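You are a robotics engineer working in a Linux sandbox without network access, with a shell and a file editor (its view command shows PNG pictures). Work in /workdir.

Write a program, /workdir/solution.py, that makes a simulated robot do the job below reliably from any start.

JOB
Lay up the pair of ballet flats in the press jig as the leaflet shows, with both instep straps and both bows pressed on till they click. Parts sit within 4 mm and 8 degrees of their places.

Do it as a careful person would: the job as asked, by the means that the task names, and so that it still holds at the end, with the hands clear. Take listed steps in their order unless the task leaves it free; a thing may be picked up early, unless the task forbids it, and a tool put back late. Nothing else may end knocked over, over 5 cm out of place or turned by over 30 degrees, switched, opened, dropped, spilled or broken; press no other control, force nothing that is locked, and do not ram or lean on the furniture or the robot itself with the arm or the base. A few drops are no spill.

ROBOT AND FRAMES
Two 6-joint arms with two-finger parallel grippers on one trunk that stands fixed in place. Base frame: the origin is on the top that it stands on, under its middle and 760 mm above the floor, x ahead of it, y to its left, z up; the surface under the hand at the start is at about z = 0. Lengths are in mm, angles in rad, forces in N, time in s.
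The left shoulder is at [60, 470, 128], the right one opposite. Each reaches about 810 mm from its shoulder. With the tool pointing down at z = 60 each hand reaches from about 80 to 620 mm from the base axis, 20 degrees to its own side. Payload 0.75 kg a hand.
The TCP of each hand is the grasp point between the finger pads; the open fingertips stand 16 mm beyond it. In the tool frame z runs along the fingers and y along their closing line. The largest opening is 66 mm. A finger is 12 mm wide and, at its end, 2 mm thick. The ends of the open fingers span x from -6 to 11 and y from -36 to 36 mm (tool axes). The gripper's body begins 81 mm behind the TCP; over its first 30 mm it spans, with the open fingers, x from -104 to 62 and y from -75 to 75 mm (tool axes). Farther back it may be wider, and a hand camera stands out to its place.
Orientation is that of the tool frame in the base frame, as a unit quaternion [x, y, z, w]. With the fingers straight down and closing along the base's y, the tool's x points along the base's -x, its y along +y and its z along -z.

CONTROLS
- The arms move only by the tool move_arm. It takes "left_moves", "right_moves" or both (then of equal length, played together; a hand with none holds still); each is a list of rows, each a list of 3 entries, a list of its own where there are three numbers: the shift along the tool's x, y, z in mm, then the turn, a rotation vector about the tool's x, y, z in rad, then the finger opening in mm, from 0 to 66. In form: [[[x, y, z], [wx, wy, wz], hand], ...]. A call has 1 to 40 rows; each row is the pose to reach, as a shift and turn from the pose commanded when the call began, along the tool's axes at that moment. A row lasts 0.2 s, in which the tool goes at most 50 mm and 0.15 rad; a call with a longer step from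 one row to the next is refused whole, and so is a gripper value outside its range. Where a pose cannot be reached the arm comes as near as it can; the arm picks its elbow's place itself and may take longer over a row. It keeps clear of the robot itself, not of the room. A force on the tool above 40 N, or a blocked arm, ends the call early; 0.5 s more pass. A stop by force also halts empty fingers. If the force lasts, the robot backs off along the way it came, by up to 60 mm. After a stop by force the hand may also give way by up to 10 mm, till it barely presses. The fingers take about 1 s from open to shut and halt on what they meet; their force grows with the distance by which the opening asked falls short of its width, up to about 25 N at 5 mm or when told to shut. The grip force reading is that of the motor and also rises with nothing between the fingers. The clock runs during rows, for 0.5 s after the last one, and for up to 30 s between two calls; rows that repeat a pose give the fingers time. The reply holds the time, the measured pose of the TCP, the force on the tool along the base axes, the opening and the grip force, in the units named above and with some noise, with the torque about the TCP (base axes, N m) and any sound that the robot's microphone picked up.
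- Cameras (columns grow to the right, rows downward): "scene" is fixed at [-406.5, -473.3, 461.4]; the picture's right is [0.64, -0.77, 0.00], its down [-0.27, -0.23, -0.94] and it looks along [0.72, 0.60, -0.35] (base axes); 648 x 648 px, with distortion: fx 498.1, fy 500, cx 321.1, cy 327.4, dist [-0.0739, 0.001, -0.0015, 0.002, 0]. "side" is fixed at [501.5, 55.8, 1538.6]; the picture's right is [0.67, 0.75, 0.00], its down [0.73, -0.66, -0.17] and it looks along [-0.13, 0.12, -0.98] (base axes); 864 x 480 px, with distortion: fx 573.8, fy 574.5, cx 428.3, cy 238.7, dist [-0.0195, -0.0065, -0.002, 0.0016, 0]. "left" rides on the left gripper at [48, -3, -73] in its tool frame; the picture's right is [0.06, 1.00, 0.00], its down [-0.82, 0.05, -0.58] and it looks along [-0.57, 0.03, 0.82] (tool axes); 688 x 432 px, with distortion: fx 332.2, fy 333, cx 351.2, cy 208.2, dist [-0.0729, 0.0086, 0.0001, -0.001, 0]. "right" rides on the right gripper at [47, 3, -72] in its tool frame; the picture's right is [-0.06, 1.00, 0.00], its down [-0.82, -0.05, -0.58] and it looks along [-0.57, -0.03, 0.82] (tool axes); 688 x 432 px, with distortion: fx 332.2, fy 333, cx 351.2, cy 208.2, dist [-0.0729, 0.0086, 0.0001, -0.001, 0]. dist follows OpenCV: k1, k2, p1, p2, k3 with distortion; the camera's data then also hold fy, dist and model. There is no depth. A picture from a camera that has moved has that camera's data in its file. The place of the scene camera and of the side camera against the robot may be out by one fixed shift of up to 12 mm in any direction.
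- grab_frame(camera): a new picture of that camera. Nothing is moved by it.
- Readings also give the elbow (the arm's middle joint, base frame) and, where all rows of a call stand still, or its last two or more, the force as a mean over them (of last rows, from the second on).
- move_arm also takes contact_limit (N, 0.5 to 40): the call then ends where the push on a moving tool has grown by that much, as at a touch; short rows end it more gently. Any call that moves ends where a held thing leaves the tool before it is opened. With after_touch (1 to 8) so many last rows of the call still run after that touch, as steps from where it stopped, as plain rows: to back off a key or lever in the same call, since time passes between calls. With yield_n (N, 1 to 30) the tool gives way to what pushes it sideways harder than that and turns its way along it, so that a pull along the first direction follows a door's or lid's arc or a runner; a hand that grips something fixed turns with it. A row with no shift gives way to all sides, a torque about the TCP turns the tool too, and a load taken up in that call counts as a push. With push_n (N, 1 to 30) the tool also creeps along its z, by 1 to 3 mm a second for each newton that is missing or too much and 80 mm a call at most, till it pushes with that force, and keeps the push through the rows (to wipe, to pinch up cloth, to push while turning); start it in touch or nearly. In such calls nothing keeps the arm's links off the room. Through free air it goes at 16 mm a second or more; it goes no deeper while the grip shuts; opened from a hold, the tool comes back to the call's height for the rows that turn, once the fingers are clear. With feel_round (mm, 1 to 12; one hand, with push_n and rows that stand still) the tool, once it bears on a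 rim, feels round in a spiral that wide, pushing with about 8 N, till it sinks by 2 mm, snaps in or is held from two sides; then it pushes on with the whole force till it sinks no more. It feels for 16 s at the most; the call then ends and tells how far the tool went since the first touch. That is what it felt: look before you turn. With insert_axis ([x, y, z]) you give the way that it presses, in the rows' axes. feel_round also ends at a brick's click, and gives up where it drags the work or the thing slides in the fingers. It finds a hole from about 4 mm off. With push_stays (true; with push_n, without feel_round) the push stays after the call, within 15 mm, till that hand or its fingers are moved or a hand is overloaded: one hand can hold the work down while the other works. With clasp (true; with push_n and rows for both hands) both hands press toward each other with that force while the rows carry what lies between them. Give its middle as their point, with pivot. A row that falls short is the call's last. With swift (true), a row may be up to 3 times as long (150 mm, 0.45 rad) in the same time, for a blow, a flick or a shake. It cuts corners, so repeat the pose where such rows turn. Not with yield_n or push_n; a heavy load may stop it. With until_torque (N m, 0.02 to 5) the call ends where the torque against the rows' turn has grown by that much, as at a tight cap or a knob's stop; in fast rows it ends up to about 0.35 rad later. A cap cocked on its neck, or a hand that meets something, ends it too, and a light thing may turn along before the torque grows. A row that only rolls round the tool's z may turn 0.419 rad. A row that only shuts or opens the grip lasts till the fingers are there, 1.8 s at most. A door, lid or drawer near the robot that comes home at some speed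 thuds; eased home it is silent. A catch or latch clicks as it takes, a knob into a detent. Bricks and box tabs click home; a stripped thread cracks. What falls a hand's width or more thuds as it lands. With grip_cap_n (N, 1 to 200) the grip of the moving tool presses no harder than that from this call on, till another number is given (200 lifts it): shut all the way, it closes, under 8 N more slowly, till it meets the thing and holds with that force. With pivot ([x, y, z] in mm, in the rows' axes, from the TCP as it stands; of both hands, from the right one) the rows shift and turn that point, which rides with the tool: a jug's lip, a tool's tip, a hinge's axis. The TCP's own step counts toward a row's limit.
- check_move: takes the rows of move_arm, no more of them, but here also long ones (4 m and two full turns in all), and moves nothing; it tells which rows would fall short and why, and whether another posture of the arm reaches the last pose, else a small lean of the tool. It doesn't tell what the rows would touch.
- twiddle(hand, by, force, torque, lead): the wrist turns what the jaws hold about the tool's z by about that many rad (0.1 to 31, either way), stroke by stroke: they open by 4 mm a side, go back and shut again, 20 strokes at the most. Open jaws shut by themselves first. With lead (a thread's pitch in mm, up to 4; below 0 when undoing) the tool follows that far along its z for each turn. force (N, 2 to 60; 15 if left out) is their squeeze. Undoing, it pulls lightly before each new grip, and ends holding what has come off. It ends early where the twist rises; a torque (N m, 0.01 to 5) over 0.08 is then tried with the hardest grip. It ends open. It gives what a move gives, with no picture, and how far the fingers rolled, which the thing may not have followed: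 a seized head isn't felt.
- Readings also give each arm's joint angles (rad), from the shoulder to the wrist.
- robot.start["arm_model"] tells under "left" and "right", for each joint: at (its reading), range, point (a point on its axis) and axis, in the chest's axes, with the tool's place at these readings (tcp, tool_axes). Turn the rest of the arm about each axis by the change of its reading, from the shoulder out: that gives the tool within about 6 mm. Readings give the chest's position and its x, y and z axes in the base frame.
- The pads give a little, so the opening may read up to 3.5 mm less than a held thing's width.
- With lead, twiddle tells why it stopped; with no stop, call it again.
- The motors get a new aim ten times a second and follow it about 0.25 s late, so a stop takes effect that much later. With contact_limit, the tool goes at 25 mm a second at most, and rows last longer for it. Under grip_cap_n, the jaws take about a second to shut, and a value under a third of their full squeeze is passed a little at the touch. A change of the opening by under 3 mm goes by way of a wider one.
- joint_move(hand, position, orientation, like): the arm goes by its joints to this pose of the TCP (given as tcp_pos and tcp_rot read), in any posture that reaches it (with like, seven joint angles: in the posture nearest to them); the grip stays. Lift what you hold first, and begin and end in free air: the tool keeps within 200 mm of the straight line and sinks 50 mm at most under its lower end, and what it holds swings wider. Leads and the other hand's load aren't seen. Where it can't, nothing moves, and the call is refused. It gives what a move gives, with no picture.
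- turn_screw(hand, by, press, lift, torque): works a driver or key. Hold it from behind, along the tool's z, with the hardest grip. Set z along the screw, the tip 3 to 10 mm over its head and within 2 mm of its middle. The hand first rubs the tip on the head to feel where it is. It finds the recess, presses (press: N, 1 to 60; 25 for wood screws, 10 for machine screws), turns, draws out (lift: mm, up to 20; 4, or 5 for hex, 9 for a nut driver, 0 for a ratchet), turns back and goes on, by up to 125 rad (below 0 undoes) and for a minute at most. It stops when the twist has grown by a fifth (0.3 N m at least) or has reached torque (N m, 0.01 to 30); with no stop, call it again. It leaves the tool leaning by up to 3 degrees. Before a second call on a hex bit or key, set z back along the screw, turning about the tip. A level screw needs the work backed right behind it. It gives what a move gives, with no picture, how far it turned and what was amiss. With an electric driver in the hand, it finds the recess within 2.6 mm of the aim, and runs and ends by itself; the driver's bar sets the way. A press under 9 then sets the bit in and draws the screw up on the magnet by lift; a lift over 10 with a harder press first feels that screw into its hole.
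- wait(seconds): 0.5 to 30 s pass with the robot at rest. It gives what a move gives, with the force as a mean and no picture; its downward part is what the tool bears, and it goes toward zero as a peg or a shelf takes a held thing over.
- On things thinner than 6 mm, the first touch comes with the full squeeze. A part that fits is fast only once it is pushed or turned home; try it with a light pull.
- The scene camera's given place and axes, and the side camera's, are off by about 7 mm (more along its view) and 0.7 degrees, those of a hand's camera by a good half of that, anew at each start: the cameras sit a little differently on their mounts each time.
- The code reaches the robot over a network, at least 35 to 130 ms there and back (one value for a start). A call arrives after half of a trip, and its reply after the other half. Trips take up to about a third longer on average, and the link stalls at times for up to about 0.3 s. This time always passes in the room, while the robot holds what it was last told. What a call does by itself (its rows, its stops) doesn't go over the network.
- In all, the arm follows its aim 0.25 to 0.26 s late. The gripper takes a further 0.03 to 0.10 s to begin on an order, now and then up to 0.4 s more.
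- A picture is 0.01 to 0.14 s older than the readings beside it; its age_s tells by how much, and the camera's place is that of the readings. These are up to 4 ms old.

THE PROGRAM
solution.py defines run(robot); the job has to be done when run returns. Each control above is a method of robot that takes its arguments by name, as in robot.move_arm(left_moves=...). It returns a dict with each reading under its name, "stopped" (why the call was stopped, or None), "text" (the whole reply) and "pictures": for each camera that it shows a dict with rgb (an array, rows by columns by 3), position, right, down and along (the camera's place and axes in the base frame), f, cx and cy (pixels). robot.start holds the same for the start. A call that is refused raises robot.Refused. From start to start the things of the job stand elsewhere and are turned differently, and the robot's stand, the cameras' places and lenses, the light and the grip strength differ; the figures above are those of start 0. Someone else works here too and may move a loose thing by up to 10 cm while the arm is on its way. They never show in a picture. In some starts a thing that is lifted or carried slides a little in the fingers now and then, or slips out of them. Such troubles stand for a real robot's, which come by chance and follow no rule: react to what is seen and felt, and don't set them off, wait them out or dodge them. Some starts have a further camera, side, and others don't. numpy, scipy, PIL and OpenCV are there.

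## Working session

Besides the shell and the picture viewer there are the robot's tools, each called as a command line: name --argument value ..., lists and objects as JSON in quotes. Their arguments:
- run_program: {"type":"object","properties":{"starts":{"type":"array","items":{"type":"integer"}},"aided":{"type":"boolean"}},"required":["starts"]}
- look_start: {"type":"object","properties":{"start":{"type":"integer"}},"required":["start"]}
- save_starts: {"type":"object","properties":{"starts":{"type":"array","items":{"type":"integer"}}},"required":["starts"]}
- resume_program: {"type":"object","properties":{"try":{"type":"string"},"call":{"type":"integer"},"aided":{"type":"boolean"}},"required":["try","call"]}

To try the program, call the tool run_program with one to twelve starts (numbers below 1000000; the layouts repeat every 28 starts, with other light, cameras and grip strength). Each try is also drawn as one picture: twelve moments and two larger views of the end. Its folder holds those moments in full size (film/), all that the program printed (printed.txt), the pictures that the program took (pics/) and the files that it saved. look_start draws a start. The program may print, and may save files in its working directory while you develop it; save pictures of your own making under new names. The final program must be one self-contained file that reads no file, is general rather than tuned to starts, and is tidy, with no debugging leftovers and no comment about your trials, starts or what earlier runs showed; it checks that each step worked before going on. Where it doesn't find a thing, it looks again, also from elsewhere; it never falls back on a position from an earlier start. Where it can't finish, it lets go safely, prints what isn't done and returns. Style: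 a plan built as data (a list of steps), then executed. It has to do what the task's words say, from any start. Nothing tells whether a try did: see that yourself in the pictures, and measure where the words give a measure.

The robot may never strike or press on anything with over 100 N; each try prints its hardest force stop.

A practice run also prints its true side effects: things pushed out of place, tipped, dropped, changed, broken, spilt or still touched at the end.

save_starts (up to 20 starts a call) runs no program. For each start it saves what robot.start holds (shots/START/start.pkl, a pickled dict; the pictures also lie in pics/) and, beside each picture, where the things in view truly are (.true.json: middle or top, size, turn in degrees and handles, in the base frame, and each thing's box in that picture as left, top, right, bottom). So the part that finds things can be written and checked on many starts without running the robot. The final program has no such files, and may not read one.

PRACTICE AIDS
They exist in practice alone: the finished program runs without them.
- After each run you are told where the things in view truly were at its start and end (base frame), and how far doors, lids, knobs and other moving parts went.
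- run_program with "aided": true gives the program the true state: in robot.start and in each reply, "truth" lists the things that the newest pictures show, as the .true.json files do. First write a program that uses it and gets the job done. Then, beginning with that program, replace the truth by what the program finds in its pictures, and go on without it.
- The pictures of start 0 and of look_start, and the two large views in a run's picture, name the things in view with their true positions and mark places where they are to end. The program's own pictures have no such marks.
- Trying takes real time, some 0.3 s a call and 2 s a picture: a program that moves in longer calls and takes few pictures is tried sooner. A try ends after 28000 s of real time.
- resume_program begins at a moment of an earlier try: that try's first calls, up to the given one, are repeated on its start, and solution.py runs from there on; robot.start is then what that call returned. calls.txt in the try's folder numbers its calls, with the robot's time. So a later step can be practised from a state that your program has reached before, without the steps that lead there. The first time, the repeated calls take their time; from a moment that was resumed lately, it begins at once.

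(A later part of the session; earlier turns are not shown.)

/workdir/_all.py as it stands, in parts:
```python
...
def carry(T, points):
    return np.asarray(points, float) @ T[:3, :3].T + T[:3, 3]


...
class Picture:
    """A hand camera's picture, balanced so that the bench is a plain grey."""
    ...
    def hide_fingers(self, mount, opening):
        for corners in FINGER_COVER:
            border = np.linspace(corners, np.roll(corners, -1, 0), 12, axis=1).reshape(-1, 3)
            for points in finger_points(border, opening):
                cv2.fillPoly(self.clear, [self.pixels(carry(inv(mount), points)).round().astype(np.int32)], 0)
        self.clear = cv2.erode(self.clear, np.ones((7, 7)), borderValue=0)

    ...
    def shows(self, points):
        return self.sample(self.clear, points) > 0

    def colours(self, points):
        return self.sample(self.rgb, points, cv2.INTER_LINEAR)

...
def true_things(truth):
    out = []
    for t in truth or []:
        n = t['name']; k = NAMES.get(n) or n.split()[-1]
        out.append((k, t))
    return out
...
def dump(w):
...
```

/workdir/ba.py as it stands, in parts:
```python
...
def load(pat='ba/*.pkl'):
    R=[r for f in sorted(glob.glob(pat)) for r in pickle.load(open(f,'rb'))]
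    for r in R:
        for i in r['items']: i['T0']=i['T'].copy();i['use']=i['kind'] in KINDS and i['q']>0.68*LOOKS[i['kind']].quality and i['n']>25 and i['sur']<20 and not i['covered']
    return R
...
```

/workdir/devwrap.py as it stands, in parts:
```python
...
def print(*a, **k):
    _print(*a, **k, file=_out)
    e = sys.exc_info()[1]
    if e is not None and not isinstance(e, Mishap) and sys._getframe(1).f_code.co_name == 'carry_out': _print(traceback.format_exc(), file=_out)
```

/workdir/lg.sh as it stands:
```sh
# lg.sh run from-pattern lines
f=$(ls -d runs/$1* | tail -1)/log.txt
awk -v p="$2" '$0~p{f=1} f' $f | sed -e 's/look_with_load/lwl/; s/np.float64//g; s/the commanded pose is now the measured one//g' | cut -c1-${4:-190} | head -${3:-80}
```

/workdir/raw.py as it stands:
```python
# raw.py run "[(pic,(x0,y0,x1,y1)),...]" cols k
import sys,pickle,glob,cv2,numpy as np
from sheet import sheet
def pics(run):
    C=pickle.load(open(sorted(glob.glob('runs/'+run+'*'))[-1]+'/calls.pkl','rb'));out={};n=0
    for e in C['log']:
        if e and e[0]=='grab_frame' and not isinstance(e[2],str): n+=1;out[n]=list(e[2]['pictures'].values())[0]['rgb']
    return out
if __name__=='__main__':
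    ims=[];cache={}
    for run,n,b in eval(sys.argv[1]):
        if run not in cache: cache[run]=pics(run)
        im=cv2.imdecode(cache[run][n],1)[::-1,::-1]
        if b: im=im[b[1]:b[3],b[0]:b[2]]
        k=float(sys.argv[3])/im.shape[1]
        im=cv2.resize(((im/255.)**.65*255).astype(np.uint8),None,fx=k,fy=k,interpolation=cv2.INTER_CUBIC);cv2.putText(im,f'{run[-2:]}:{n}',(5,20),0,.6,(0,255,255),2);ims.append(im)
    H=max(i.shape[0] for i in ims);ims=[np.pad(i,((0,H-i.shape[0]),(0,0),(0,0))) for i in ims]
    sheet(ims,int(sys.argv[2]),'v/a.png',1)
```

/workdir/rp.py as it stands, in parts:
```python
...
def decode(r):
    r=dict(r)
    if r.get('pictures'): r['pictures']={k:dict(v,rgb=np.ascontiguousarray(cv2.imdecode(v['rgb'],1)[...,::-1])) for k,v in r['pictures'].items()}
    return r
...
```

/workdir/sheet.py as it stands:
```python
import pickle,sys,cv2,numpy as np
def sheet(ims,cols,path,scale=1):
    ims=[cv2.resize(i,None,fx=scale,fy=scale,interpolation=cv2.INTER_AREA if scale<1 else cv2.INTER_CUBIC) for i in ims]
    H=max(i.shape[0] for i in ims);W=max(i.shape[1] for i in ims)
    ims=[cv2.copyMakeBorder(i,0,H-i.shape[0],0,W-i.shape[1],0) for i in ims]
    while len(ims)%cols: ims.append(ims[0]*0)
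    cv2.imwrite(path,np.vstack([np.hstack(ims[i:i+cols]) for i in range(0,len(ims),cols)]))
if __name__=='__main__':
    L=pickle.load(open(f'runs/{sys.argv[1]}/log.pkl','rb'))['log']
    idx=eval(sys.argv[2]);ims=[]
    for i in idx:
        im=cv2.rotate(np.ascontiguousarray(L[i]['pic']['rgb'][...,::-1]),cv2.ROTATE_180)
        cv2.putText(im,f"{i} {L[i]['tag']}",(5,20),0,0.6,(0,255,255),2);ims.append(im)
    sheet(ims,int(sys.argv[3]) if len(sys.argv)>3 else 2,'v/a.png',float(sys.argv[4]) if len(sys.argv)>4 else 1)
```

```bash
cd /workdir && for r in 029_start110 030_start116 027_start91 027_start90; do echo == $r; grep -n -E "SEARCH (shank|gel|cushion).*tilt 1[0-9][0-9]" -A40 runs/$r/log.txt | grep -E "SEARCH|pic|sits|TRUE" | cut -c1-170 | head -14; done; sed -n 150,200p devwrap.py
```

```text
== 029_start110
129:   SEARCH shank 4 views cpu 3: shank+1 top() [399.3 270.7   0.8] yaw -165 lean 0 q0.81 TRUE [399.0, 272.0, 2.0] 195.0 tilt 180
133-   pic57 c274 pick<pick upper:0.78/180/1/1 insole:0.85/91/2/2 shank:0.58/102/1/38
136-   pic58 c279 search<search jig:0.73/86/1/1 upper:0.85/192/1/1 sole:0.94/86/0/0 tray:0.89/52/1/1 insole:0.99/50/0/0
137-   pic59 c282 look_closely<looks_round sole:0.80/53/1/1 insole:0.98/28/0/0
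138-   pic60 c285 look_closely<looks_round tray:0.99/59/0/0 insole:0.89/57/1/1 strap:0.94/75/0/0
140-   pic61 c288 look_closely<looks_round upper:0.73/266/1/1 sole:0.79/90/0/0 jig:0.84/67/1/1 insole:0.95/79/1/1 tray:0.74/23/0/0
141:   SEARCH shank 4 views cpu 3: shank+1 top() [400.  270.6   0.4] yaw -165 lean 0 q0.69 TRUE [399.0, 272.0, 2.0] 195.0 tilt 180
145-   pic62 c291 pick<pick upper:0.78/178/1/1 insole:0.85/102/1/1 shank:0.57/101/2/2
148-   pic63 c296 search<search jig:0.72/84/0/0 upper:0.87/190/1/1 sole:0.93/87/0/0 insole:0.99/49/0/0 tray:0.89/50/0/0
149-   pic64 c299 look_closely<looks_round sole:0.79/52/0/0 insole:0.99/28/0/0 sole:0.57/24/1/1
150-   pic65 c302 look_closely<looks_round tray:0.99/63/0/0 insole:0.96/56/6/6 strap:0.94/71/0/0
152-   pic66 c305 look_closely<looks_round upper:0.69/277/1/1 sole:0.79/96/0/0 insole:0.98/100/1/1 jig:0.81/68/1/1 tray:0.69/22/1/1
153:   SEARCH shank 4 views cpu 3: shank+1 top() [399.5 272.1   0.7] yaw 15 lean 0 q0.79 TRUE [399.0, 272.0, 2.0] 195.0 tilt 180
155-   pic67 c308 pick<pick tray:1.00/61/0/0 insole:0.92/57/0/0 strap:0.92/67/1/1 shank:0.75/100/2/2
== 030_start116
384:   SEARCH shank 4 views cpu 4: shank+1 top() [292.5 -62.7  25.6] yaw -10 lean 0 q0.90 TRUE [283.0, -63.0, 27.0] 169.0 tilt 180
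386-   pic191 c795 pick<pick sole:0.90/125/2/2 jig:0.79/69/1/1 upper:0.76/340/1/1 sole:0.91/93/1/1 shank:0.97/60/0/0 shank:0.96/99/8/8
388-   pic192 c799 pick<pick sole:0.91/137/1/1 jig:0.75/81/1/1 upper:0.90/197/3/3 strap:0.93/54/1/1 shank:0.94/29/0/0 shank:0.97/126/6/6
394-   pic193 c808 look_with_load<bring_near upper:0.80/319/2/2 sole:0.90/123/1/1 sole:0.93/65/1/1 jig:0.86/45/1/1 shank:0.76/60/1/1 shank*:0.93/69/5/5
396-   pic194 c812 look_with_load<line_up upper:0.76/277/1/1 jig:0.89/51/1/1 sole:0.92/68/1/1 sole:0.94/95/1/1 shank:0.97/63/2/2 shank*:0.82/71/0/0
398-   pic195 c815 look_with_load<put jig:0.84/61/3/3 sole:0.90/87/2/2 upper:0.77/187/2/2 shank:0.97/57/1/1 shank*:0.92/71/0/0
402-   pic196 c822 look_closely<looks_round jig:0.85/148/3/3 sole:0.88/162/2/2 sole:0.85/104/1/1 upper:0.77/267/3/3 shank:0.93/99/5/5
403-   pic197 c825 look_closely<looks_round jig:0.78/183/1/1 sole:0.81/152/1/1 sole:0.92/112/1/1 shank:0.94/38/1/1 shank:0.98/102/8/8
404-   pic198 c828 look_closely<looks_round sole:0.84/175/1/1 jig:0.79/107/3/3 upper:0.79/181/1/1 sole:0.88/103/4/4 strap:0.96/43/0/0 shank:0.96/48/3/3
405-   pic199 c831 look_closely<looks_round jig:0.87/104/2/2 sole:0.82/147/3/3 sole:0.82/119/1/1 upper:0.61/244/2/2 upper:0.75/237/3/3 shank:0.00/0/11/33
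406-   pic200 c834 look_closely<looks_round jig:0.88/129/4/4 sole:0.78/133/2/2 sole:0.92/106/1/1 upper:0.57/146/7/7 upper:0.85/84/2/2 shank:0.98/100/3/3
407-   sits shank False 5 1.5 2.6 TRUE [299.0, -50.0, 23.0] 180.0 tilt 180
410-   pic201 c839 look_closely<looks_round jig:0.88/146/2/2 sole:0.88/151/2/2 sole:0.84/102/1/1 upper:0.77/274/3/3 shank:0.93/97/2/2
411-   pic202 c842 look_closely<looks_round jig:0.77/190/2/2 sole:0.82/145/1/1 sole:0.90/114/1/1 shank:0.86/39/1/1 shank:0.98/102/3/3
== 027_start91
386:   SEARCH gel 4 views cpu 5: gel+1 top() [289.3 330.6   2.8] yaw 124 lean 0 q0.91 TRUE [299.0, 330.0, 3.0] -56.0 tilt 180
388-   pic139 c685 pick<pick tray:0.93/191/1/1 gel:0.93/85/1/1
390-   pic140 c689 pick<pick tray:0.89/131/1/1 gel:0.94/117/1/1
396-   pic141 c698 look_with_load<bring_near jig:0.91/161/1/1 sole:0.77/83/1/1 insole:0.98/143/2/2 sole:0.84/59/1/1 insole:0.95/110/0/0 gel*:0.94/84/0/0
398-   pic142 c702 look_with_load<line_up jig:0.92/118/1/1 sole:0.89/76/1/1 insole:0.97/145/1/1 sole:0.90/65/1/1 insole:0.95/74/0/0 gel*:0.95/81/1/1
404-   pic143 c717 look_with_load<put sole:0.88/84/2/2 insole:0.95/147/0/0 jig:0.93/129/1/1 gel*:0.93/83/0/0
408-   pic144 c724 look_closely<looks_round sole:0.83/102/1/1 insole:0.94/219/10/10 jig:0.82/124/4/4 insole:0.94/62/1/1 sole:0.73/69/2/2 gel:0.89/82/1/1
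409-   pic145 c727 look_closely<looks_round jig:0.78/135/1/1 sole:0.73/105/2/2 insole:0.94/198/1/28 upper:0.60/220/2/2 sole:0.79/60/3/3 gel:0.91/83/3/3
410-   sits gel True 2 1.0 0.7 TRUE [251.0, 52.0, 28.0] 180.0 tilt 180
411-   TRUE gel [251.0, 52.0, 28.0] yaw 90.0 tilt 180 [25.0, 31.0] est [240.8  53.   26.1] 0.5 0.8
414-   pic146 c731 pick<pick tray:0.90/73/1/1 bow:0.75/93/0/0 gel:0.96/86/1/1
416-   pic147 c735 pick<pick tray:0.93/63/1/1 bow:0.73/110/0/0 gel:0.96/119/1/1
422-   pic148 c744 look_with_load<bring_near jig:0.84/172/2/2 insole:0.97/140/2/2 sole:0.83/79/1/1 sole:0.66/64/2/2 insole:0.89/89/4/4 gel*:0.95/86/0/0
424-   pic149 c748 look_with_load<line_up jig:0.82/128/1/1 sole:0.91/81/3/3 insole:0.96/143/1/1 sole:0.56/67/1/1 insole:0.90/42/2/2 gel*:0.94/86/1/1
== 027_start90
213:   SEARCH cushion 4 views cpu 3: cushion+1 top() [332.5 -55.9  26.4] yaw -179 lean 0 q0.93 TRUE [332.0, -55.0, 27.0] 181.0 tilt 180
215-   pic85 c402 pick<pick sole:0.92/148/1/1 jig:0.96/83/4/4 sole:0.82/118/1/1 upper:0.77/178/2/2 cushion:0.97/107/0/0 cushion:0.97/123/3/3
217-   pic86 c406 pick<pick sole:0.95/161/2/2 jig:0.97/81/5/5 shank:0.00/0/4/4 upper:0.77/168/3/3 cushion:0.96/40/1/1 cushion:0.92/183/2/2
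224-   pic87 c416 look_with_load<bring_near sole:0.94/67/2/2 sole:0.88/102/1/1 upper:0.91/73/0/0 cushion:0.98/72/0/0 shank:0.00/0/3/3 cushion*:0.92/155/6/6
226-   pic88 c420 look_with_load<line_up sole:0.90/88/1/1 cushion:0.95/74/2/2 shank:0.00/0/9/9 shank:0.00/0/0/0 cushion*:0.93/155/2/2
233-   pic89 c438 look_with_load<put sole:0.94/103/1/1 shank:0.00/0/6/6 cushion:0.00/0/0/0 cushion*:0.97/155/3/3
237-   pic90 c445 look_closely<looks_round sole:0.92/128/6/6 sole:0.95/98/1/1 shank:0.00/0/24/79 shank:0.00/0/7/7 cushion:0.93/121/1/1
238-   pic91 c448 look_closely<looks_round jig:0.85/178/4/4 sole:0.82/160/10/10 sole:0.81/120/1/1 upper:0.79/219/2/2 cushion:0.91/51/0/0 cushion:0.98/123/3/3
239-   sits cushion True 2 0.3 0.3 TRUE [360.0, -51.0, 23.0] 0.0 tilt 180
240-   TRUE cushion [360.0, -51.0, 23.0] yaw -90.0 tilt 180 [21.0, 25.0] est [360.5 -52.1  21.1] 0.2 1.1
244-   pic92 c452 look_closely<looks_round jig:0.91/156/1/1 sole:0.90/81/2/2 upper:0.85/252/3/3 upper:0.81/187/1/1 cushion:0.95/52/2/2 sole:0.88/147/0/0
245-   pic93 c455 look_closely<looks_round jig:0.59/135/1/1 sole:0.78/112/1/1 upper:0.81/186/2/2 upper:0.70/169/2/2 insole:0.91/106/1/1 sole:0.87/120/0/0
246-   sits sole True 2 0.6 0.5 TRUE [319.0, 52.0, 25.0] 0.0 tilt 0
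248-   pic94 c459 look_closely<looks_round jig:0.85/147/2/2 sole:0.87/83/2/2 upper:0.87/147/1/1 cushion:0.96/55/1/1 shank:0.90/72/3/3 sole:0.82/143/4/4
    b = pickle.dumps(b)
    w.robot = spy
    for a in w.arms.values(): a.robot = spy
    return b
def restore(w, b):
    b = pickle.loads(b); spy = w.robot
    w.__dict__.update(b['worker']); w.world.__dict__.update(b['world']); w.world.things = []
    for d in b['things']:
        t = Thing(d['kind'], d['side'], d['pose']); t.__dict__.update(d); w.world.things.append(t)
    w.laid = {k: w.world.things[i] for k, i in b['laid'].items()}
    for h, a in w.arms.items(): a.__dict__.update(b['arms'][h]); a.robot = spy
    if not hasattr(w, 'v2'):
        for t in w.world.things:
            if t.kind == 'tray' and t.pose[1, 3] < 0 and abs(heading(t.pose)) < 1.5:
                _, sl = w.world.slot(t), np.zeros((6, len(w.world.covariance))); sl[:, w.world.slot(t)] = adjoint(flat(0, 0, 0, np.pi)); w.world.change_frame(t, t.pose @ flat(0, 0, 0, np.pi), sl, None)
    w.robot = spy; spy.n, spy.npic = b['n'], b['npic']
SNAPS = {}
T0 = time.time()
def wrap_step(name):
    inner = getattr(Worker, name)
    def outer(w, step, slack):
        spy = w.robot; spy.flush()
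        key = (step.kind, step.side) if name == 'lay' else tuple(step)
        if key not in SNAPS and name != 'survey': SNAPS[key] = dump(w)
        if spy.step != key: print(f"STEP {step.kind if name == 'lay' else name + ':' + step.kind} {step.side} call {spy.n} real {time.time() - T0:.0f} cpu {time.process_time():.0f}")
        spy.step = key
        out = inner(w, step, slack); spy.flush()
        if name == 'survey': print('STOCK', *[f'{t.kind}({t.pose[0,3]:.0f},{t.pose[1,3]:.0f})q{t.quality:.2f}' for t in w.world.things])
        if name == 'lay' and step not in out: show_truth(w, step.kind, step.side)
        if out and out != [step]: print('   THEN', '; '.join(map(told, out)))
        return out
    setattr(Worker, name, outer)
for name in ('survey', 'locate', 'lay', 'check', 'withdraw'): wrap_step(name)
def run(robot):
    spy = Spy(robot)
    if RESUME: spy.start = pickle.load(open(f'/workdir/runs/{RESUME[0]}/calls.pkl', 'rb'))['start']
    w = Worker(spy); w.v2 = True; plan = PLAN if STEPS >= 18 else PLAN[:STEPS + 3]
    try:
        if RESUME:
            restore(w, pickle.load(open(f'/workdir/runs/{RESUME[0]}/snaps.pkl', 'rb'))[RESUME[1]])
            plan = plan[PLAN.index(Step(*(('lay',) + RESUME[1])[-3:])):]
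            spy.log = [None] * spy.n
        if 'experiment' in globals():
            if not RESUME: carry_out(w, PLAN[:3])
            plan = experiment(w) or []
        left = carry_out(w, plan) + carry_out(w, [Step('withdraw')])
        if left: print('NOT DONE', '; '.join(map(told, left)))
        print(f'END call {spy.n} real {time.time() - T0:.0f} cpu {time.process_time():.0f}')
    except Exception:
        print(traceback.format_exc())
    finally:
```

```bash
cd /workdir && python3 raw.py "[('029_start110',n,(220,130,480,330)) for n in (57,60,67)]+[('030_start116',n,(220,130,480,330)) for n in (191,192,195,196,198)]+[('027_start91',n,(220,130,480,330)) for n in (139,140,144,147)]+[('027_start90',n,(220,130,480,330)) for n in (85,86,90,91)]" 4 320
```

```text
(no output)
```

View /workdir/v/a.png

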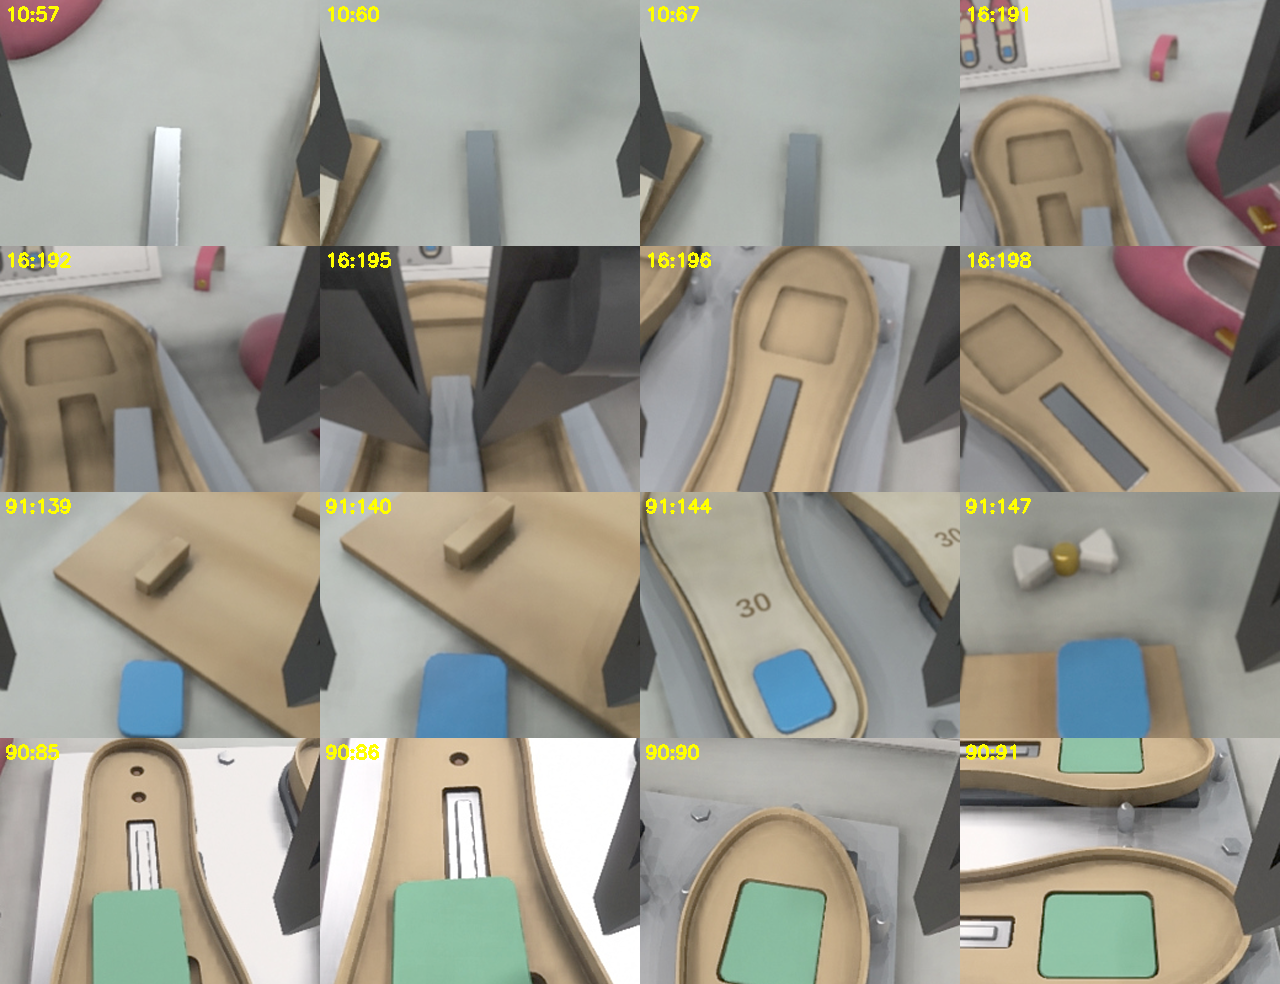

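```bash
cd /workdir && cat > t40.py <<'EOF'
from rp import *
import re
out=[]
for d in sorted(glob.glob('runs/02[5-9]_start*')+glob.glob('runs/030_start*')):
    try: R=pickle.load(open(d+'/records.pkl','rb'));C=pickle.load(open(d+'/calls.pkl','rb'))
    except Exception as e: print(d,e);continue
    P={};n=0
    for e in C['log']:
        if e and e[0]=='grab_frame' and not isinstance(e[2],str): n+=1;P[n]=e[2]
    if C['log'] and C['log'][0] is None: continue
    for r in R:
        for it in r['items']:
            if it['kind'] in('heel','shank') and not it['held'] and not it['covered'] and np.linalg.norm(it['T'][:3,3])<190 and not it['topple'] and r['n'] in P and (it['q']>0.7 and it['n']>50):
                rr=P[r['n']];data=list(decode(rr)['pictures'].values())[0];pic=Picture(data,r['cast']);pic.hide_fingers(r['mount'],r['opening'])
                k=it['kind'];hx,hy,z=(27,27,7.4) if k=='heel' else (30,9,1.2)
                X,Y=np.meshgrid(np.arange(-hx,hx+.1,.5),np.arange(-hy,hy+.1,.5))
                pts=carry(it['T'],np.dstack([X,Y,X*0+z]).reshape(-1,3)).reshape(*X.shape,3)
                W=(r['camera']@it['T'])[:3,3]
                c=[e for kk,e in true_things(rr.get('truth')) if kk==k]
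                if not c: continue
                e=min(c,key=lambda e:np.hypot(*(np.array(e['centre'][:2])-W[:2])))
                if np.hypot(*(np.array(e['centre'][:2])-W[:2]))>25: continue
                out.append(dict(run=d[5:],n=r['n'],tag=r['tag'],kind=k,tilt=e['tilt'],z=e['centre'][2],xy=e['centre'][:2],patch=np.uint8(np.clip(pic.colours(pts),0,255)),clear=pic.shows(pts),T=it['T'],q=it['q']))
    print(d,len(out),flush=True)
pickle.dump(out,open('tops.pkl','wb'))
EOF
python3 t40.py | tail -3
```

```text
runs/030_start117 1428
runs/030_start118 1440
runs/030_start119 1477
```

```bash
cd /workdir && cat > t41.py <<'EOF'
import pickle,numpy as np,cv2,sys
from sheet import sheet
D=pickle.load(open('tops.pkl','rb'));k=sys.argv[1]
L=[d for d in D if d['kind']==k];up=[d for d in L if d['tilt']<60];dn=[d for d in L if d['tilt']>120]
print(len(up),len(dn))
r=np.random.default_rng(0)
if k=='shank': up=[d for d in up if not 16<=d['z']<=17 and d['z']!=23]
print(len(up))
ims=[]
for d in dn[:24]+[up[i] for i in r.permutation(len(up))[:(64 if k=='shank' else 36)]]:
    im=cv2.resize(np.ascontiguousarray((d['patch']*(0.5+0.5*d['clear'][...,None])).astype(np.uint8)[...,::-1]),None,fx=1.3 if k=='shank' else 1.15,fy=1.8 if k=='shank' else 1.15);cv2.putText(im,f"{d['run'][9:]}:{d['n']} t{d['tilt']}",(2,10),0,.35,(0,255,255),1);ims.append(im)
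sheet(ims,8 if k=='shank' else 10,'v/a.png',1)
EOF
python3 t41.py shank
```

```text
674 36
153
```

View /workdir/v/a.png

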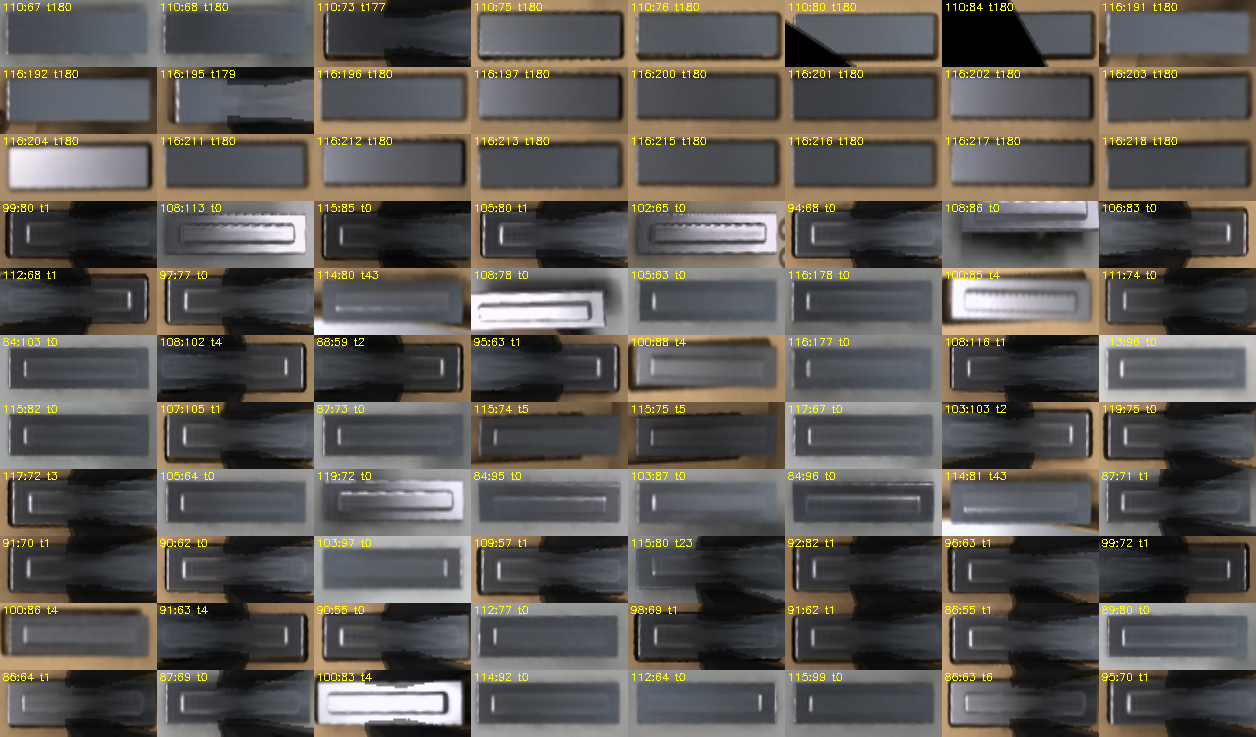

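```bash
cd /workdir && cat > t42.py <<'EOF'
import pickle,numpy as np,cv2,sys,collections
from scipy.ndimage import gaussian_filter
D=pickle.load(open('tops.pkl','rb'))
def feat(d,hx,hy,s1,s2,pc):
    g=np.log(d['patch'].astype(float).sum(2)+24);H,W=g.shape
    sl=np.s_[H//2-int(2*hy):H//2+int(2*hy)+1,W//2-int(2*hx):W//2+int(2*hx)+1]
    if not d['clear'][sl].all(): return None
    g=g[sl];return np.percentile(np.abs(gaussian_filter(g,s1)-gaussian_filter(g,s2)),pc)
for k,hx,hy in (('shank',23,3),('shank',23,2.5),('heel',15,5),('heel',15,7)):
  for s1,s2,pc in ((1,3,100),(1,3,99),(.7,2,99.5),(1,4,99)):
    G=collections.defaultdict(list)
    for d in D:
        if d['kind']==k and 'load' not in d['tag']:
            f=feat(d,hx,hy,s1,s2,pc)
            if f is not None and (d['tilt']<50 or d['tilt']>130): G[d['tilt']>90,d['tag'][:4]].append(f)
    print(k,hx,hy,s1,s2,pc)
    for key in sorted(G): print('   ',key,len(G[key]),np.percentile(G[key],[0,2,10,50,90,100]).round(3))
EOF
python3 t42.py; python3 t41.py heel
```

```text
shank 23 3 1 3 100
    (False, 'look') 171 [0.14  0.195 0.228 0.373 0.471 0.52 ]
    (False, 'pick') 261 [0.165 0.208 0.269 0.414 0.487 0.63 ]
    (True, 'look') 20 [0.011 0.011 0.011 0.013 0.016 0.018]
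    (True, 'pick') 6 [0.01  0.01  0.011 0.015 0.102 0.188]
shank 23 3 1 3 99
    (False, 'look') 171 [0.111 0.141 0.171 0.261 0.33  0.411]
    (False, 'pick') 261 [0.103 0.132 0.183 0.287 0.369 0.578]
    (True, 'look') 20 [0.007 0.007 0.008 0.01  0.012 0.012]
    (True, 'pick') 6 [0.007 0.007 0.007 0.011 0.072 0.131]
shank 23 3 0.7 2 99.5
    (False, 'look') 171 [0.121 0.142 0.174 0.295 0.376 0.449]
    (False, 'pick') 261 [0.13  0.152 0.199 0.339 0.425 0.517]
    (True, 'look') 20 [0.008 0.008 0.009 0.01  0.011 0.013]
    (True, 'pick') 6 [0.008 0.008 0.009 0.01  0.053 0.093]
shank 23 3 1 4 99
    (False, 'look') 171 [0.131 0.177 0.201 0.312 0.381 0.489]
    (False, 'pick') 261 [0.119 0.159 0.224 0.329 0.414 0.686]
    (True, 'look') 20 [0.009 0.009 0.009 0.013 0.016 0.016]
    (True, 'pick') 6 [0.009 0.009 0.009 0.015 0.105 0.191]
shank 23 2.5 1 3 100
    (False, 'look') 171 [0.149 0.195 0.227 0.369 0.463 0.543]
    (False, 'pick') 261 [0.163 0.207 0.278 0.403 0.475 0.641]
    (True, 'look') 20 [0.009 0.009 0.011 0.013 0.015 0.016]
    (True, 'pick') 6 [0.009 0.01  0.011 0.015 0.092 0.166]
shank 23 2.5 1 3 99
    (False, 'look') 171 [0.119 0.157 0.187 0.274 0.337 0.459]
    (False, 'pick') 261 [0.107 0.135 0.21  0.297 0.376 0.538]
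    (True, 'look') 20 [0.007 0.007 0.008 0.01  0.011 0.012]
    (True, 'pick') 6 [0.006 0.007 0.007 0.011 0.067 0.121]
shank 23 2.5 0.7 2 99.5
    (False, 'look') 171 [0.111 0.136 0.166 0.289 0.377 0.475]
    (False, 'pick') 261 [0.11  0.149 0.215 0.347 0.431 0.544]
    (True, 'look') 20 [0.009 0.009 0.009 0.01  0.012 0.014]
    (True, 'pick') 6 [0.007 0.007 0.008 0.01  0.055 0.096]
shank 23 2.5 1 4 99
    (False, 'look') 171 [0.143 0.182 0.237 0.322 0.399 0.538]
    (False, 'pick') 261 [0.126 0.161 0.246 0.341 0.438 0.622]
    (True, 'look') 20 [0.008 0.008 0.009 0.013 0.016 0.017]
    (True, 'pick') 6 [0.008 0.008 0.009 0.014 0.096 0.173]
heel 15 5 1 3 100
    (False, 'look') 261 [0.131 0.149 0.166 0.286 0.397 0.505]
    (False, 'pick') 247 [0.143 0.158 0.189 0.302 0.42  0.568]
    (True, 'look') 62 [0.009 0.01  0.011 0.014 0.025 0.038]
    (True, 'pick') 14 [0.012 0.012 0.012 0.015 0.018 0.022]
heel 15 5 1 3 99
    (False, 'look') 261 [0.113 0.125 0.142 0.243 0.336 0.411]
    (False, 'pick') 247 [0.132 0.14  0.16  0.235 0.343 0.47 ]
    (True, 'look') 62 [0.007 0.008 0.008 0.011 0.017 0.023]
    (True, 'pick') 14 [0.009 0.009 0.01  0.011 0.012 0.015]
heel 15 5 0.7 2 99.5
    (False, 'look') 261 [0.086 0.101 0.117 0.196 0.261 0.357]
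    (False, 'pick') 247 [0.105 0.116 0.139 0.202 0.27  0.384]
    (True, 'look') 62 [0.008 0.009 0.01  0.011 0.013 0.021]
    (True, 'pick') 14 [0.01  0.01  0.01  0.011 0.012 0.014]
heel 15 5 1 4 99
    (False, 'look') 261 [0.145 0.154 0.175 0.323 0.471 0.551]
    (False, 'pick') 247 [0.166 0.181 0.201 0.313 0.485 0.65 ]
    (True, 'look') 62 [0.009 0.01  0.011 0.013 0.026 0.033]
    (True, 'pick') 14 [0.012 0.012 0.013 0.014 0.016 0.02 ]
heel 15 7 1 3 100
    (False, 'look') 261 [0.131 0.15  0.168 0.287 0.397 0.507]
    (False, 'pick') 246 [0.143 0.159 0.191 0.301 0.42  0.568]
    (True, 'look') 62 [0.011 0.011 0.012 0.015 0.025 0.045]
    (True, 'pick') 14 [0.012 0.012 0.013 0.015 0.018 0.025]
heel 15 7 1 3 99
    (False, 'look') 261 [0.112 0.123 0.135 0.232 0.326 0.386]
    (False, 'pick') 246 [0.129 0.136 0.154 0.225 0.331 0.436]
    (True, 'look') 62 [0.008 0.009 0.009 0.011 0.017 0.025]
    (True, 'pick') 14 [0.009 0.009 0.01  0.011 0.012 0.014]
heel 15 7 0.7 2 99.5
    (False, 'look') 261 [0.084 0.099 0.112 0.191 0.251 0.343]
    (False, 'pick') 246 [0.103 0.112 0.132 0.193 0.261 0.342]
    (True, 'look') 62 [0.009 0.009 0.01  0.011 0.014 0.022]
    (True, 'pick') 14 [0.01  0.01  0.011 0.011 0.013 0.014]
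heel 15 7 1 4 99
    (False, 'look') 261 [0.142 0.153 0.17  0.313 0.461 0.539]
    (False, 'pick') 246 [0.163 0.175 0.197 0.302 0.473 0.612]
    (True, 'look') 62 [0.01  0.011 0.011 0.014 0.027 0.035]
    (True, 'pick') 14 [0.011 0.012 0.013 0.014 0.016 0.02 ]
684 83
684
```

View /workdir/v/a.png

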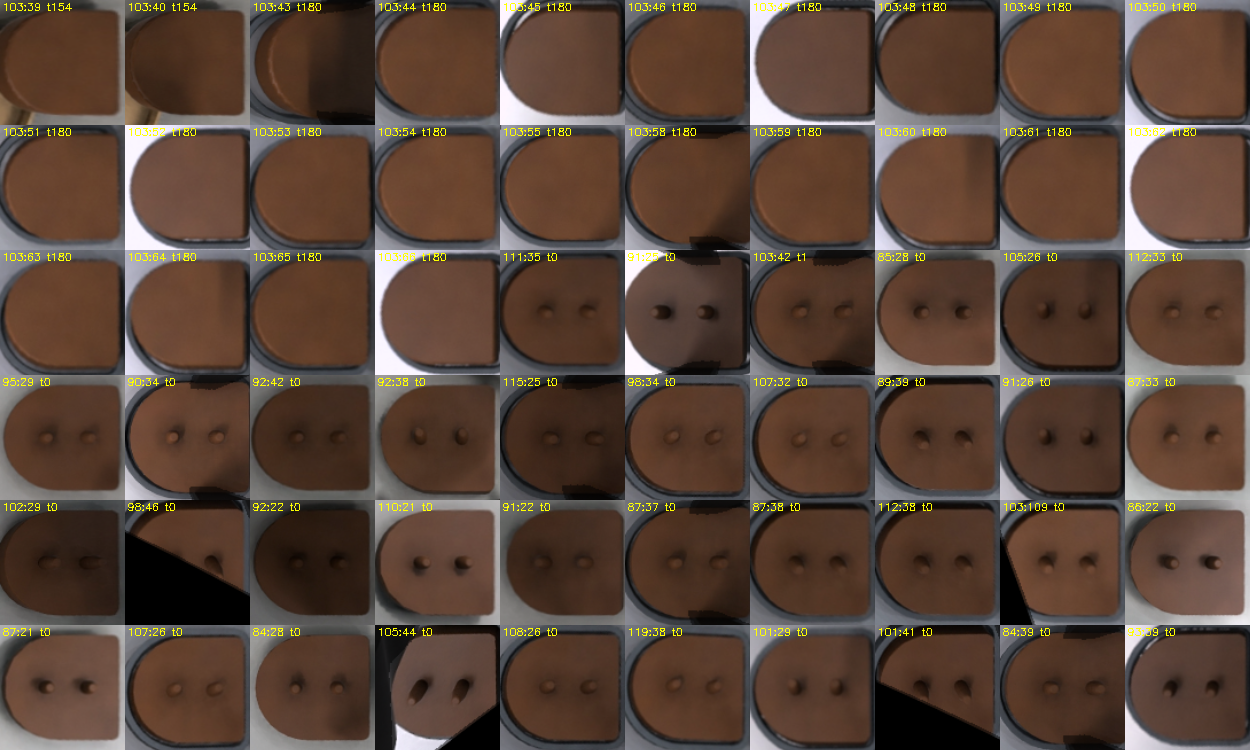

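```bash
cd /workdir && cat t36.py; ./lg.sh 030_start107 "STEP cushion -1" 200 200 | grep -vE "^     c[0-9]" | head -40
```

```text
from rp import *
import re
import rp
rp.strays=strays=_s=rp._strays
def events(pattern,kinds):
    for d in sorted(glob.glob('/workdir/runs/'+pattern)):
        if not os.path.exists(d+'/calls.pkl') or not os.path.exists(d+'/log.txt'): continue
        step=None;pics=[]
        for l in open(d+'/log.txt'):
            m=re.match(r'STEP (\w+) (-?1) ',l)
            if m: step=(m[1],int(m[2]))
            m=re.match(r'\s+pic(\d+) ',l)
            if m: pics.append(int(m[1]))
            m=re.match(r'\s+SEARCH (\w+) (\d+) views.*?: \w+([+-]1) top(\(.*?\)) \[(.*?)\].*?q([\d.]+) (?:TRUE \[(.*?)\] (\S+) tilt (\d+))?',l)
            if m and m[1] in kinds and step:
                yield os.path.basename(d),step,m[1],int(m[3]),pics[-int(m[2]):],np.array(m[5].split(),float),float(m[6]),np.array(m[7].split(','),float) if m[7] else None,m[9]
def prepare(run,step,kind,side,pics):
    w,C=state(run,step)
    for t in w.world.things:
        for k,v in dict(strayed=False).items(): t.__dict__.setdefault(k,v)
    for t in w.known(kind):
        if kind not in HANDED or t.side==side: w.world.forget(t)
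    S=sights_of(w,C,pics)
    for n in pics: S[n].follow_all()
    return w,[S[n] for n in pics]
def clearance(world,t):
    P=carry(t.pose,(t.points-t.points.mean(0))*[0.9,0.9,1]+t.points.mean(0))
    P=np.vstack([P,(P+P.mean(0))/2])
    return (P[:,2]-ground(world.things,P)).min()
def weakest(sights,t):
    w=sights[0].world
    with w.supposing():
        w.add(sights[0].hand,sights[0].q,t,spread(1,1,.02,.02))
        F=[s.fit(t) for s in sights]
    return np.average([f.weakest for f in F],weights=[f.count+1e-6 for f in F]),sum(f.count for f in F)
if __name__=='__main__':
  for run,step,kind,side,pics,p,q,true,tilt in events(sys.argv[1],sys.argv[2].split(',')):
    w,sights=prepare(run,step,kind,side,pics[-3:])
    size=np.ptp(points_of(kind),axis=0).max()
    found=strays(sights,kind,side,lambda P:np.linalg.norm(P[:,:2]-p[:2],axis=1)<15+0.2*size)
    out=[]
    for t in found[:3]:
        out.append('%s q%.2f w%.2f/%d c%.1f'%(t.middle.round(),t.quality,*weakest(sights,t),clearance(w.world,t)))
    print(run,kind,'REAL' if true is not None and np.linalg.norm(true[:2]-p[:2])<16 else '----',tilt,q,*out,sep=' | ',flush=True)
STEP cushion -1 call 615 real 843 cpu 87
     hold right cost 0.0 [0.0, 0.0, -1.6, 2.5, 0.0, 33.6, 12.0] lean 0
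   pic125 c619 pick<pick tray:0.93/86/1/1 insole:0.97/59/2/2 gel:0.96/61/0/0 strap:0.93/71/0/0 bow:0.82/58/1/1 cushion:0.96/118/1/1
   pic126 c623 pick<pick tray:0.93/65/0/0 gel:0.98/77/0/0 strap:0.91/86/0/0 bow:0.83/65/1/1 cushion:0.97/165/1/1
   !! 632 joint_move ['heard: thud', 'stopped (right hand): the held thing left the tool; ']
lay right cushion: a move was stopped (stopped (right hand): the held thing left the tool; )
   LOST cushion [ 373. -123.  104.]
     strays 1 cushion+1 top(50, 0) [397.  -87.6  25.3] yaw 46 lean 6 q0.77; cushion+1 top() [397.5 -86.6  23.3] yaw 41 lean 36 q0.73; cushion+1 top(0, 50) [396.4 -90.7  33.6] yaw -45 lean 8 q0.41;
   pic127 c639 search<search jig:0.65/126/3/3 sole:0.78/118/1/1 upper:0.79/98/1/1 sole:0.77/46/1/1 upper:0.68/152/1/1
   pic128 c642 look_closely<looks_round sole:0.83/84/1/1 sole:0.86/68/1/1 cushion:0.95/70/1/1 upper:0.93/58/0/0
   pic129 c645 look_closely<looks_round sole:0.69/89/0/0 jig:0.52/145/7/7 sole:0.88/65/1/1 cushion:0.87/44/3/3 shank:0.99/12/0/0
     strays 3 cushion+1 top(50, 0) [397.9 -86.7  23.7] yaw 46 lean 5 q0.92; cushion+1 top(50, 0) [398.  -87.   24.2] yaw 46 lean 5 q0.92; cushion+1 top(50, 0) [397.7 -86.7  24.2] yaw 46 lean 5 q0.91; 
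   pic130 c648 look_closely<looks_round sole:0.88/87/1/1 upper:0.86/287/1/1 bow:0.78/47/1/1 strap:0.87/54/0/0
   SEARCH cushion 4 views cpu 2: cushion+1 top() [397.8 -86.8  24.3] yaw 46 lean 46 q0.92 TRUE [404.0, -84.0, 24.0] 230.0 tilt 135
     hold right cost 7.3 [0.0, 0.0, 2.8, 2.5, 0.0, 33.6, 12.0] lean 49
   pic131 c651 pick<pick sole:0.88/114/1/1 upper:0.69/198/2/2 jig:0.65/86/5/5 sole:0.78/77/2/2 upper:0.59/50/0/0 cushion:0.75/111/2/2
   pic132 c655 pick<pick jig:0.58/96/3/3 sole:0.79/101/3/3 upper:0.62/196/2/2 sole:0.77/81/1/1 upper:0.65/76/1/1 cushion:0.91/164/1/1
lay right cushion: the fingers shut to 3 mm on the cushion
   RELAY cushion+1 top() [398.1 -87.1  23.7] yaw 47 lean 46 q0.92
     hold right cost 2.4 [0.0, 0.0, -2.0, 2.5, 1.6, 41.9, 12.0] lean 20
   LOST cushion [397. -86.  22.]
lay right cushion: the cushion is not where it was
   pic133 c668 pick<pick sole:0.91/107/1/1 upper:0.82/270/2/2 shank:0.83/12/1/1 cushion:0.38/101/9/80
     strays 1 cushion+1 top() [402.7 -69.1  19.3] yaw -143 lean 5 q0.40; cushion+1 top(0, 50) [400.4 -76.3  28.4] yaw 131 lean 9 q0.34; cushion+1 top(50, 0) [403.5 -79.2  20.6] yaw -143 lean 8 q0.21;
   pic134 c673 search<search jig:0.77/116/4/4 sole:0.79/122/1/1 sole:0.88/77/1/1 upper:0.74/188/1/1 shank:0.92/42/1/1
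     strays 1 cushion+1 top(50, 0) [404.1 -82.5  27.3] yaw -152 lean 22 q0.75; cushion+1 top(0, 50) [407.3 -82.2  34.1] yaw 121 lean 11 q0.36; cushion+1 top() [402.9 -72.   22.7] yaw -149 lean 5 q0.23
   pic135 c676 search<search sole:0.86/78/1/1 sole:0.76/49/0/0 cushion:0.97/48/0/0 shank:0.00/0/3/3 strap:0.00/0/0/0
   pic136 c679 look_closely<looks_round sole:0.91/79/1/1 sole:0.77/77/0/0 cushion:0.94/97/0/0
   pic137 c682 look_closely<looks_round sole:0.76/102/1/1 jig:0.50/141/11/11 sole:0.90/60/1/1 cushion:0.85/45/2/2 insole:0.68/68/5/5
     strays 3 cushion+1 top(50, 0) [406.8 -81.8  23.4] yaw 37 lean 24 q0.49; cushion+1 top(0, 50) [410.2 -85.7  25.4] yaw -58 lean 15 q0.48; cushion+1 top(0, 50) [400.7 -84.3  31.3] yaw -61 lean 11 q0
   pic138 c685 look_closely<looks_round sole:0.94/86/0/0 upper:0.84/248/1/1 bow:0.79/43/1/1 strap:0.86/57/0/0
     strays 1 cushion+1 top(0, 50) [410.5 -81.5  12. ] yaw -64 lean 30 q0.77; cushion+1 top(50, 0) [407.7 -85.7  27.4] yaw 35 lean 12 q0.41; cushion+1 top() [412.9 -80.8   8.7] yaw 69 lean 6 q0.35;
   pic139 c688 search<search sole:0.85/126/2/2 jig:0.85/114/6/6 sole:0.77/56/1/1 upper:0.80/143/0/0 shank:0.00/0/4/4
     strays 1 cushion+1 top() [427.7 -86.8  15. ] yaw -146 lean 9 q0.44; cushion+1 top(0, 50) [401.  -99.3  24.2] yaw -56 lean 14 q0.34; cushion+1 top(50, 0) [404.2 -90.4  20.7] yaw 33 lean 13 q0.30;
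   pic140 c691 search<search sole:0.77/141/1/1 jig:0.73/113/4/4 sole:0.77/66/1/1 upper:0.91/81/1/1 shank:0.89/43/3/3
     strays 1 cushion+1 top(0, 50) [403.7 -83.1  26.1] yaw 158 lean 14 q0.53; cushion+1 top(50, 0) [398.3 -86.3  26.9] yaw -149 lean 12 q0.49; cushion+1 top() [404.8 -62.2  18.4] yaw -23 lean 7 q0.25;
   pic141 c694 search<search jig:0.53/98/1/1 sole:0.84/99/1/1 upper:0.86/93/1/1 shank:0.00/0/7/7 bow:0.82/83/1/1
   pic142 c698 search<search jig:0.62/52/1/1 sole:0.75/18/0/0
   pic143 c703 search<search jig:0.89/112/1/1 upper:0.77/280/1/1 tray:0.97/127/0/0 sole:0.90/113/1/1 insole:0.94/149/1/1
     strays 1 cushion+1 top(50, 0) [401.  -86.5  21.8] yaw 38 lean 19 q0.59; cushion+1 top(0, 50) [404.6 -79.7  31.1] yaw -61 lean 15 q0.43; cushion+1 top() [402.9 -73.   12.7] yaw 32 lean 3 q0.10;
```

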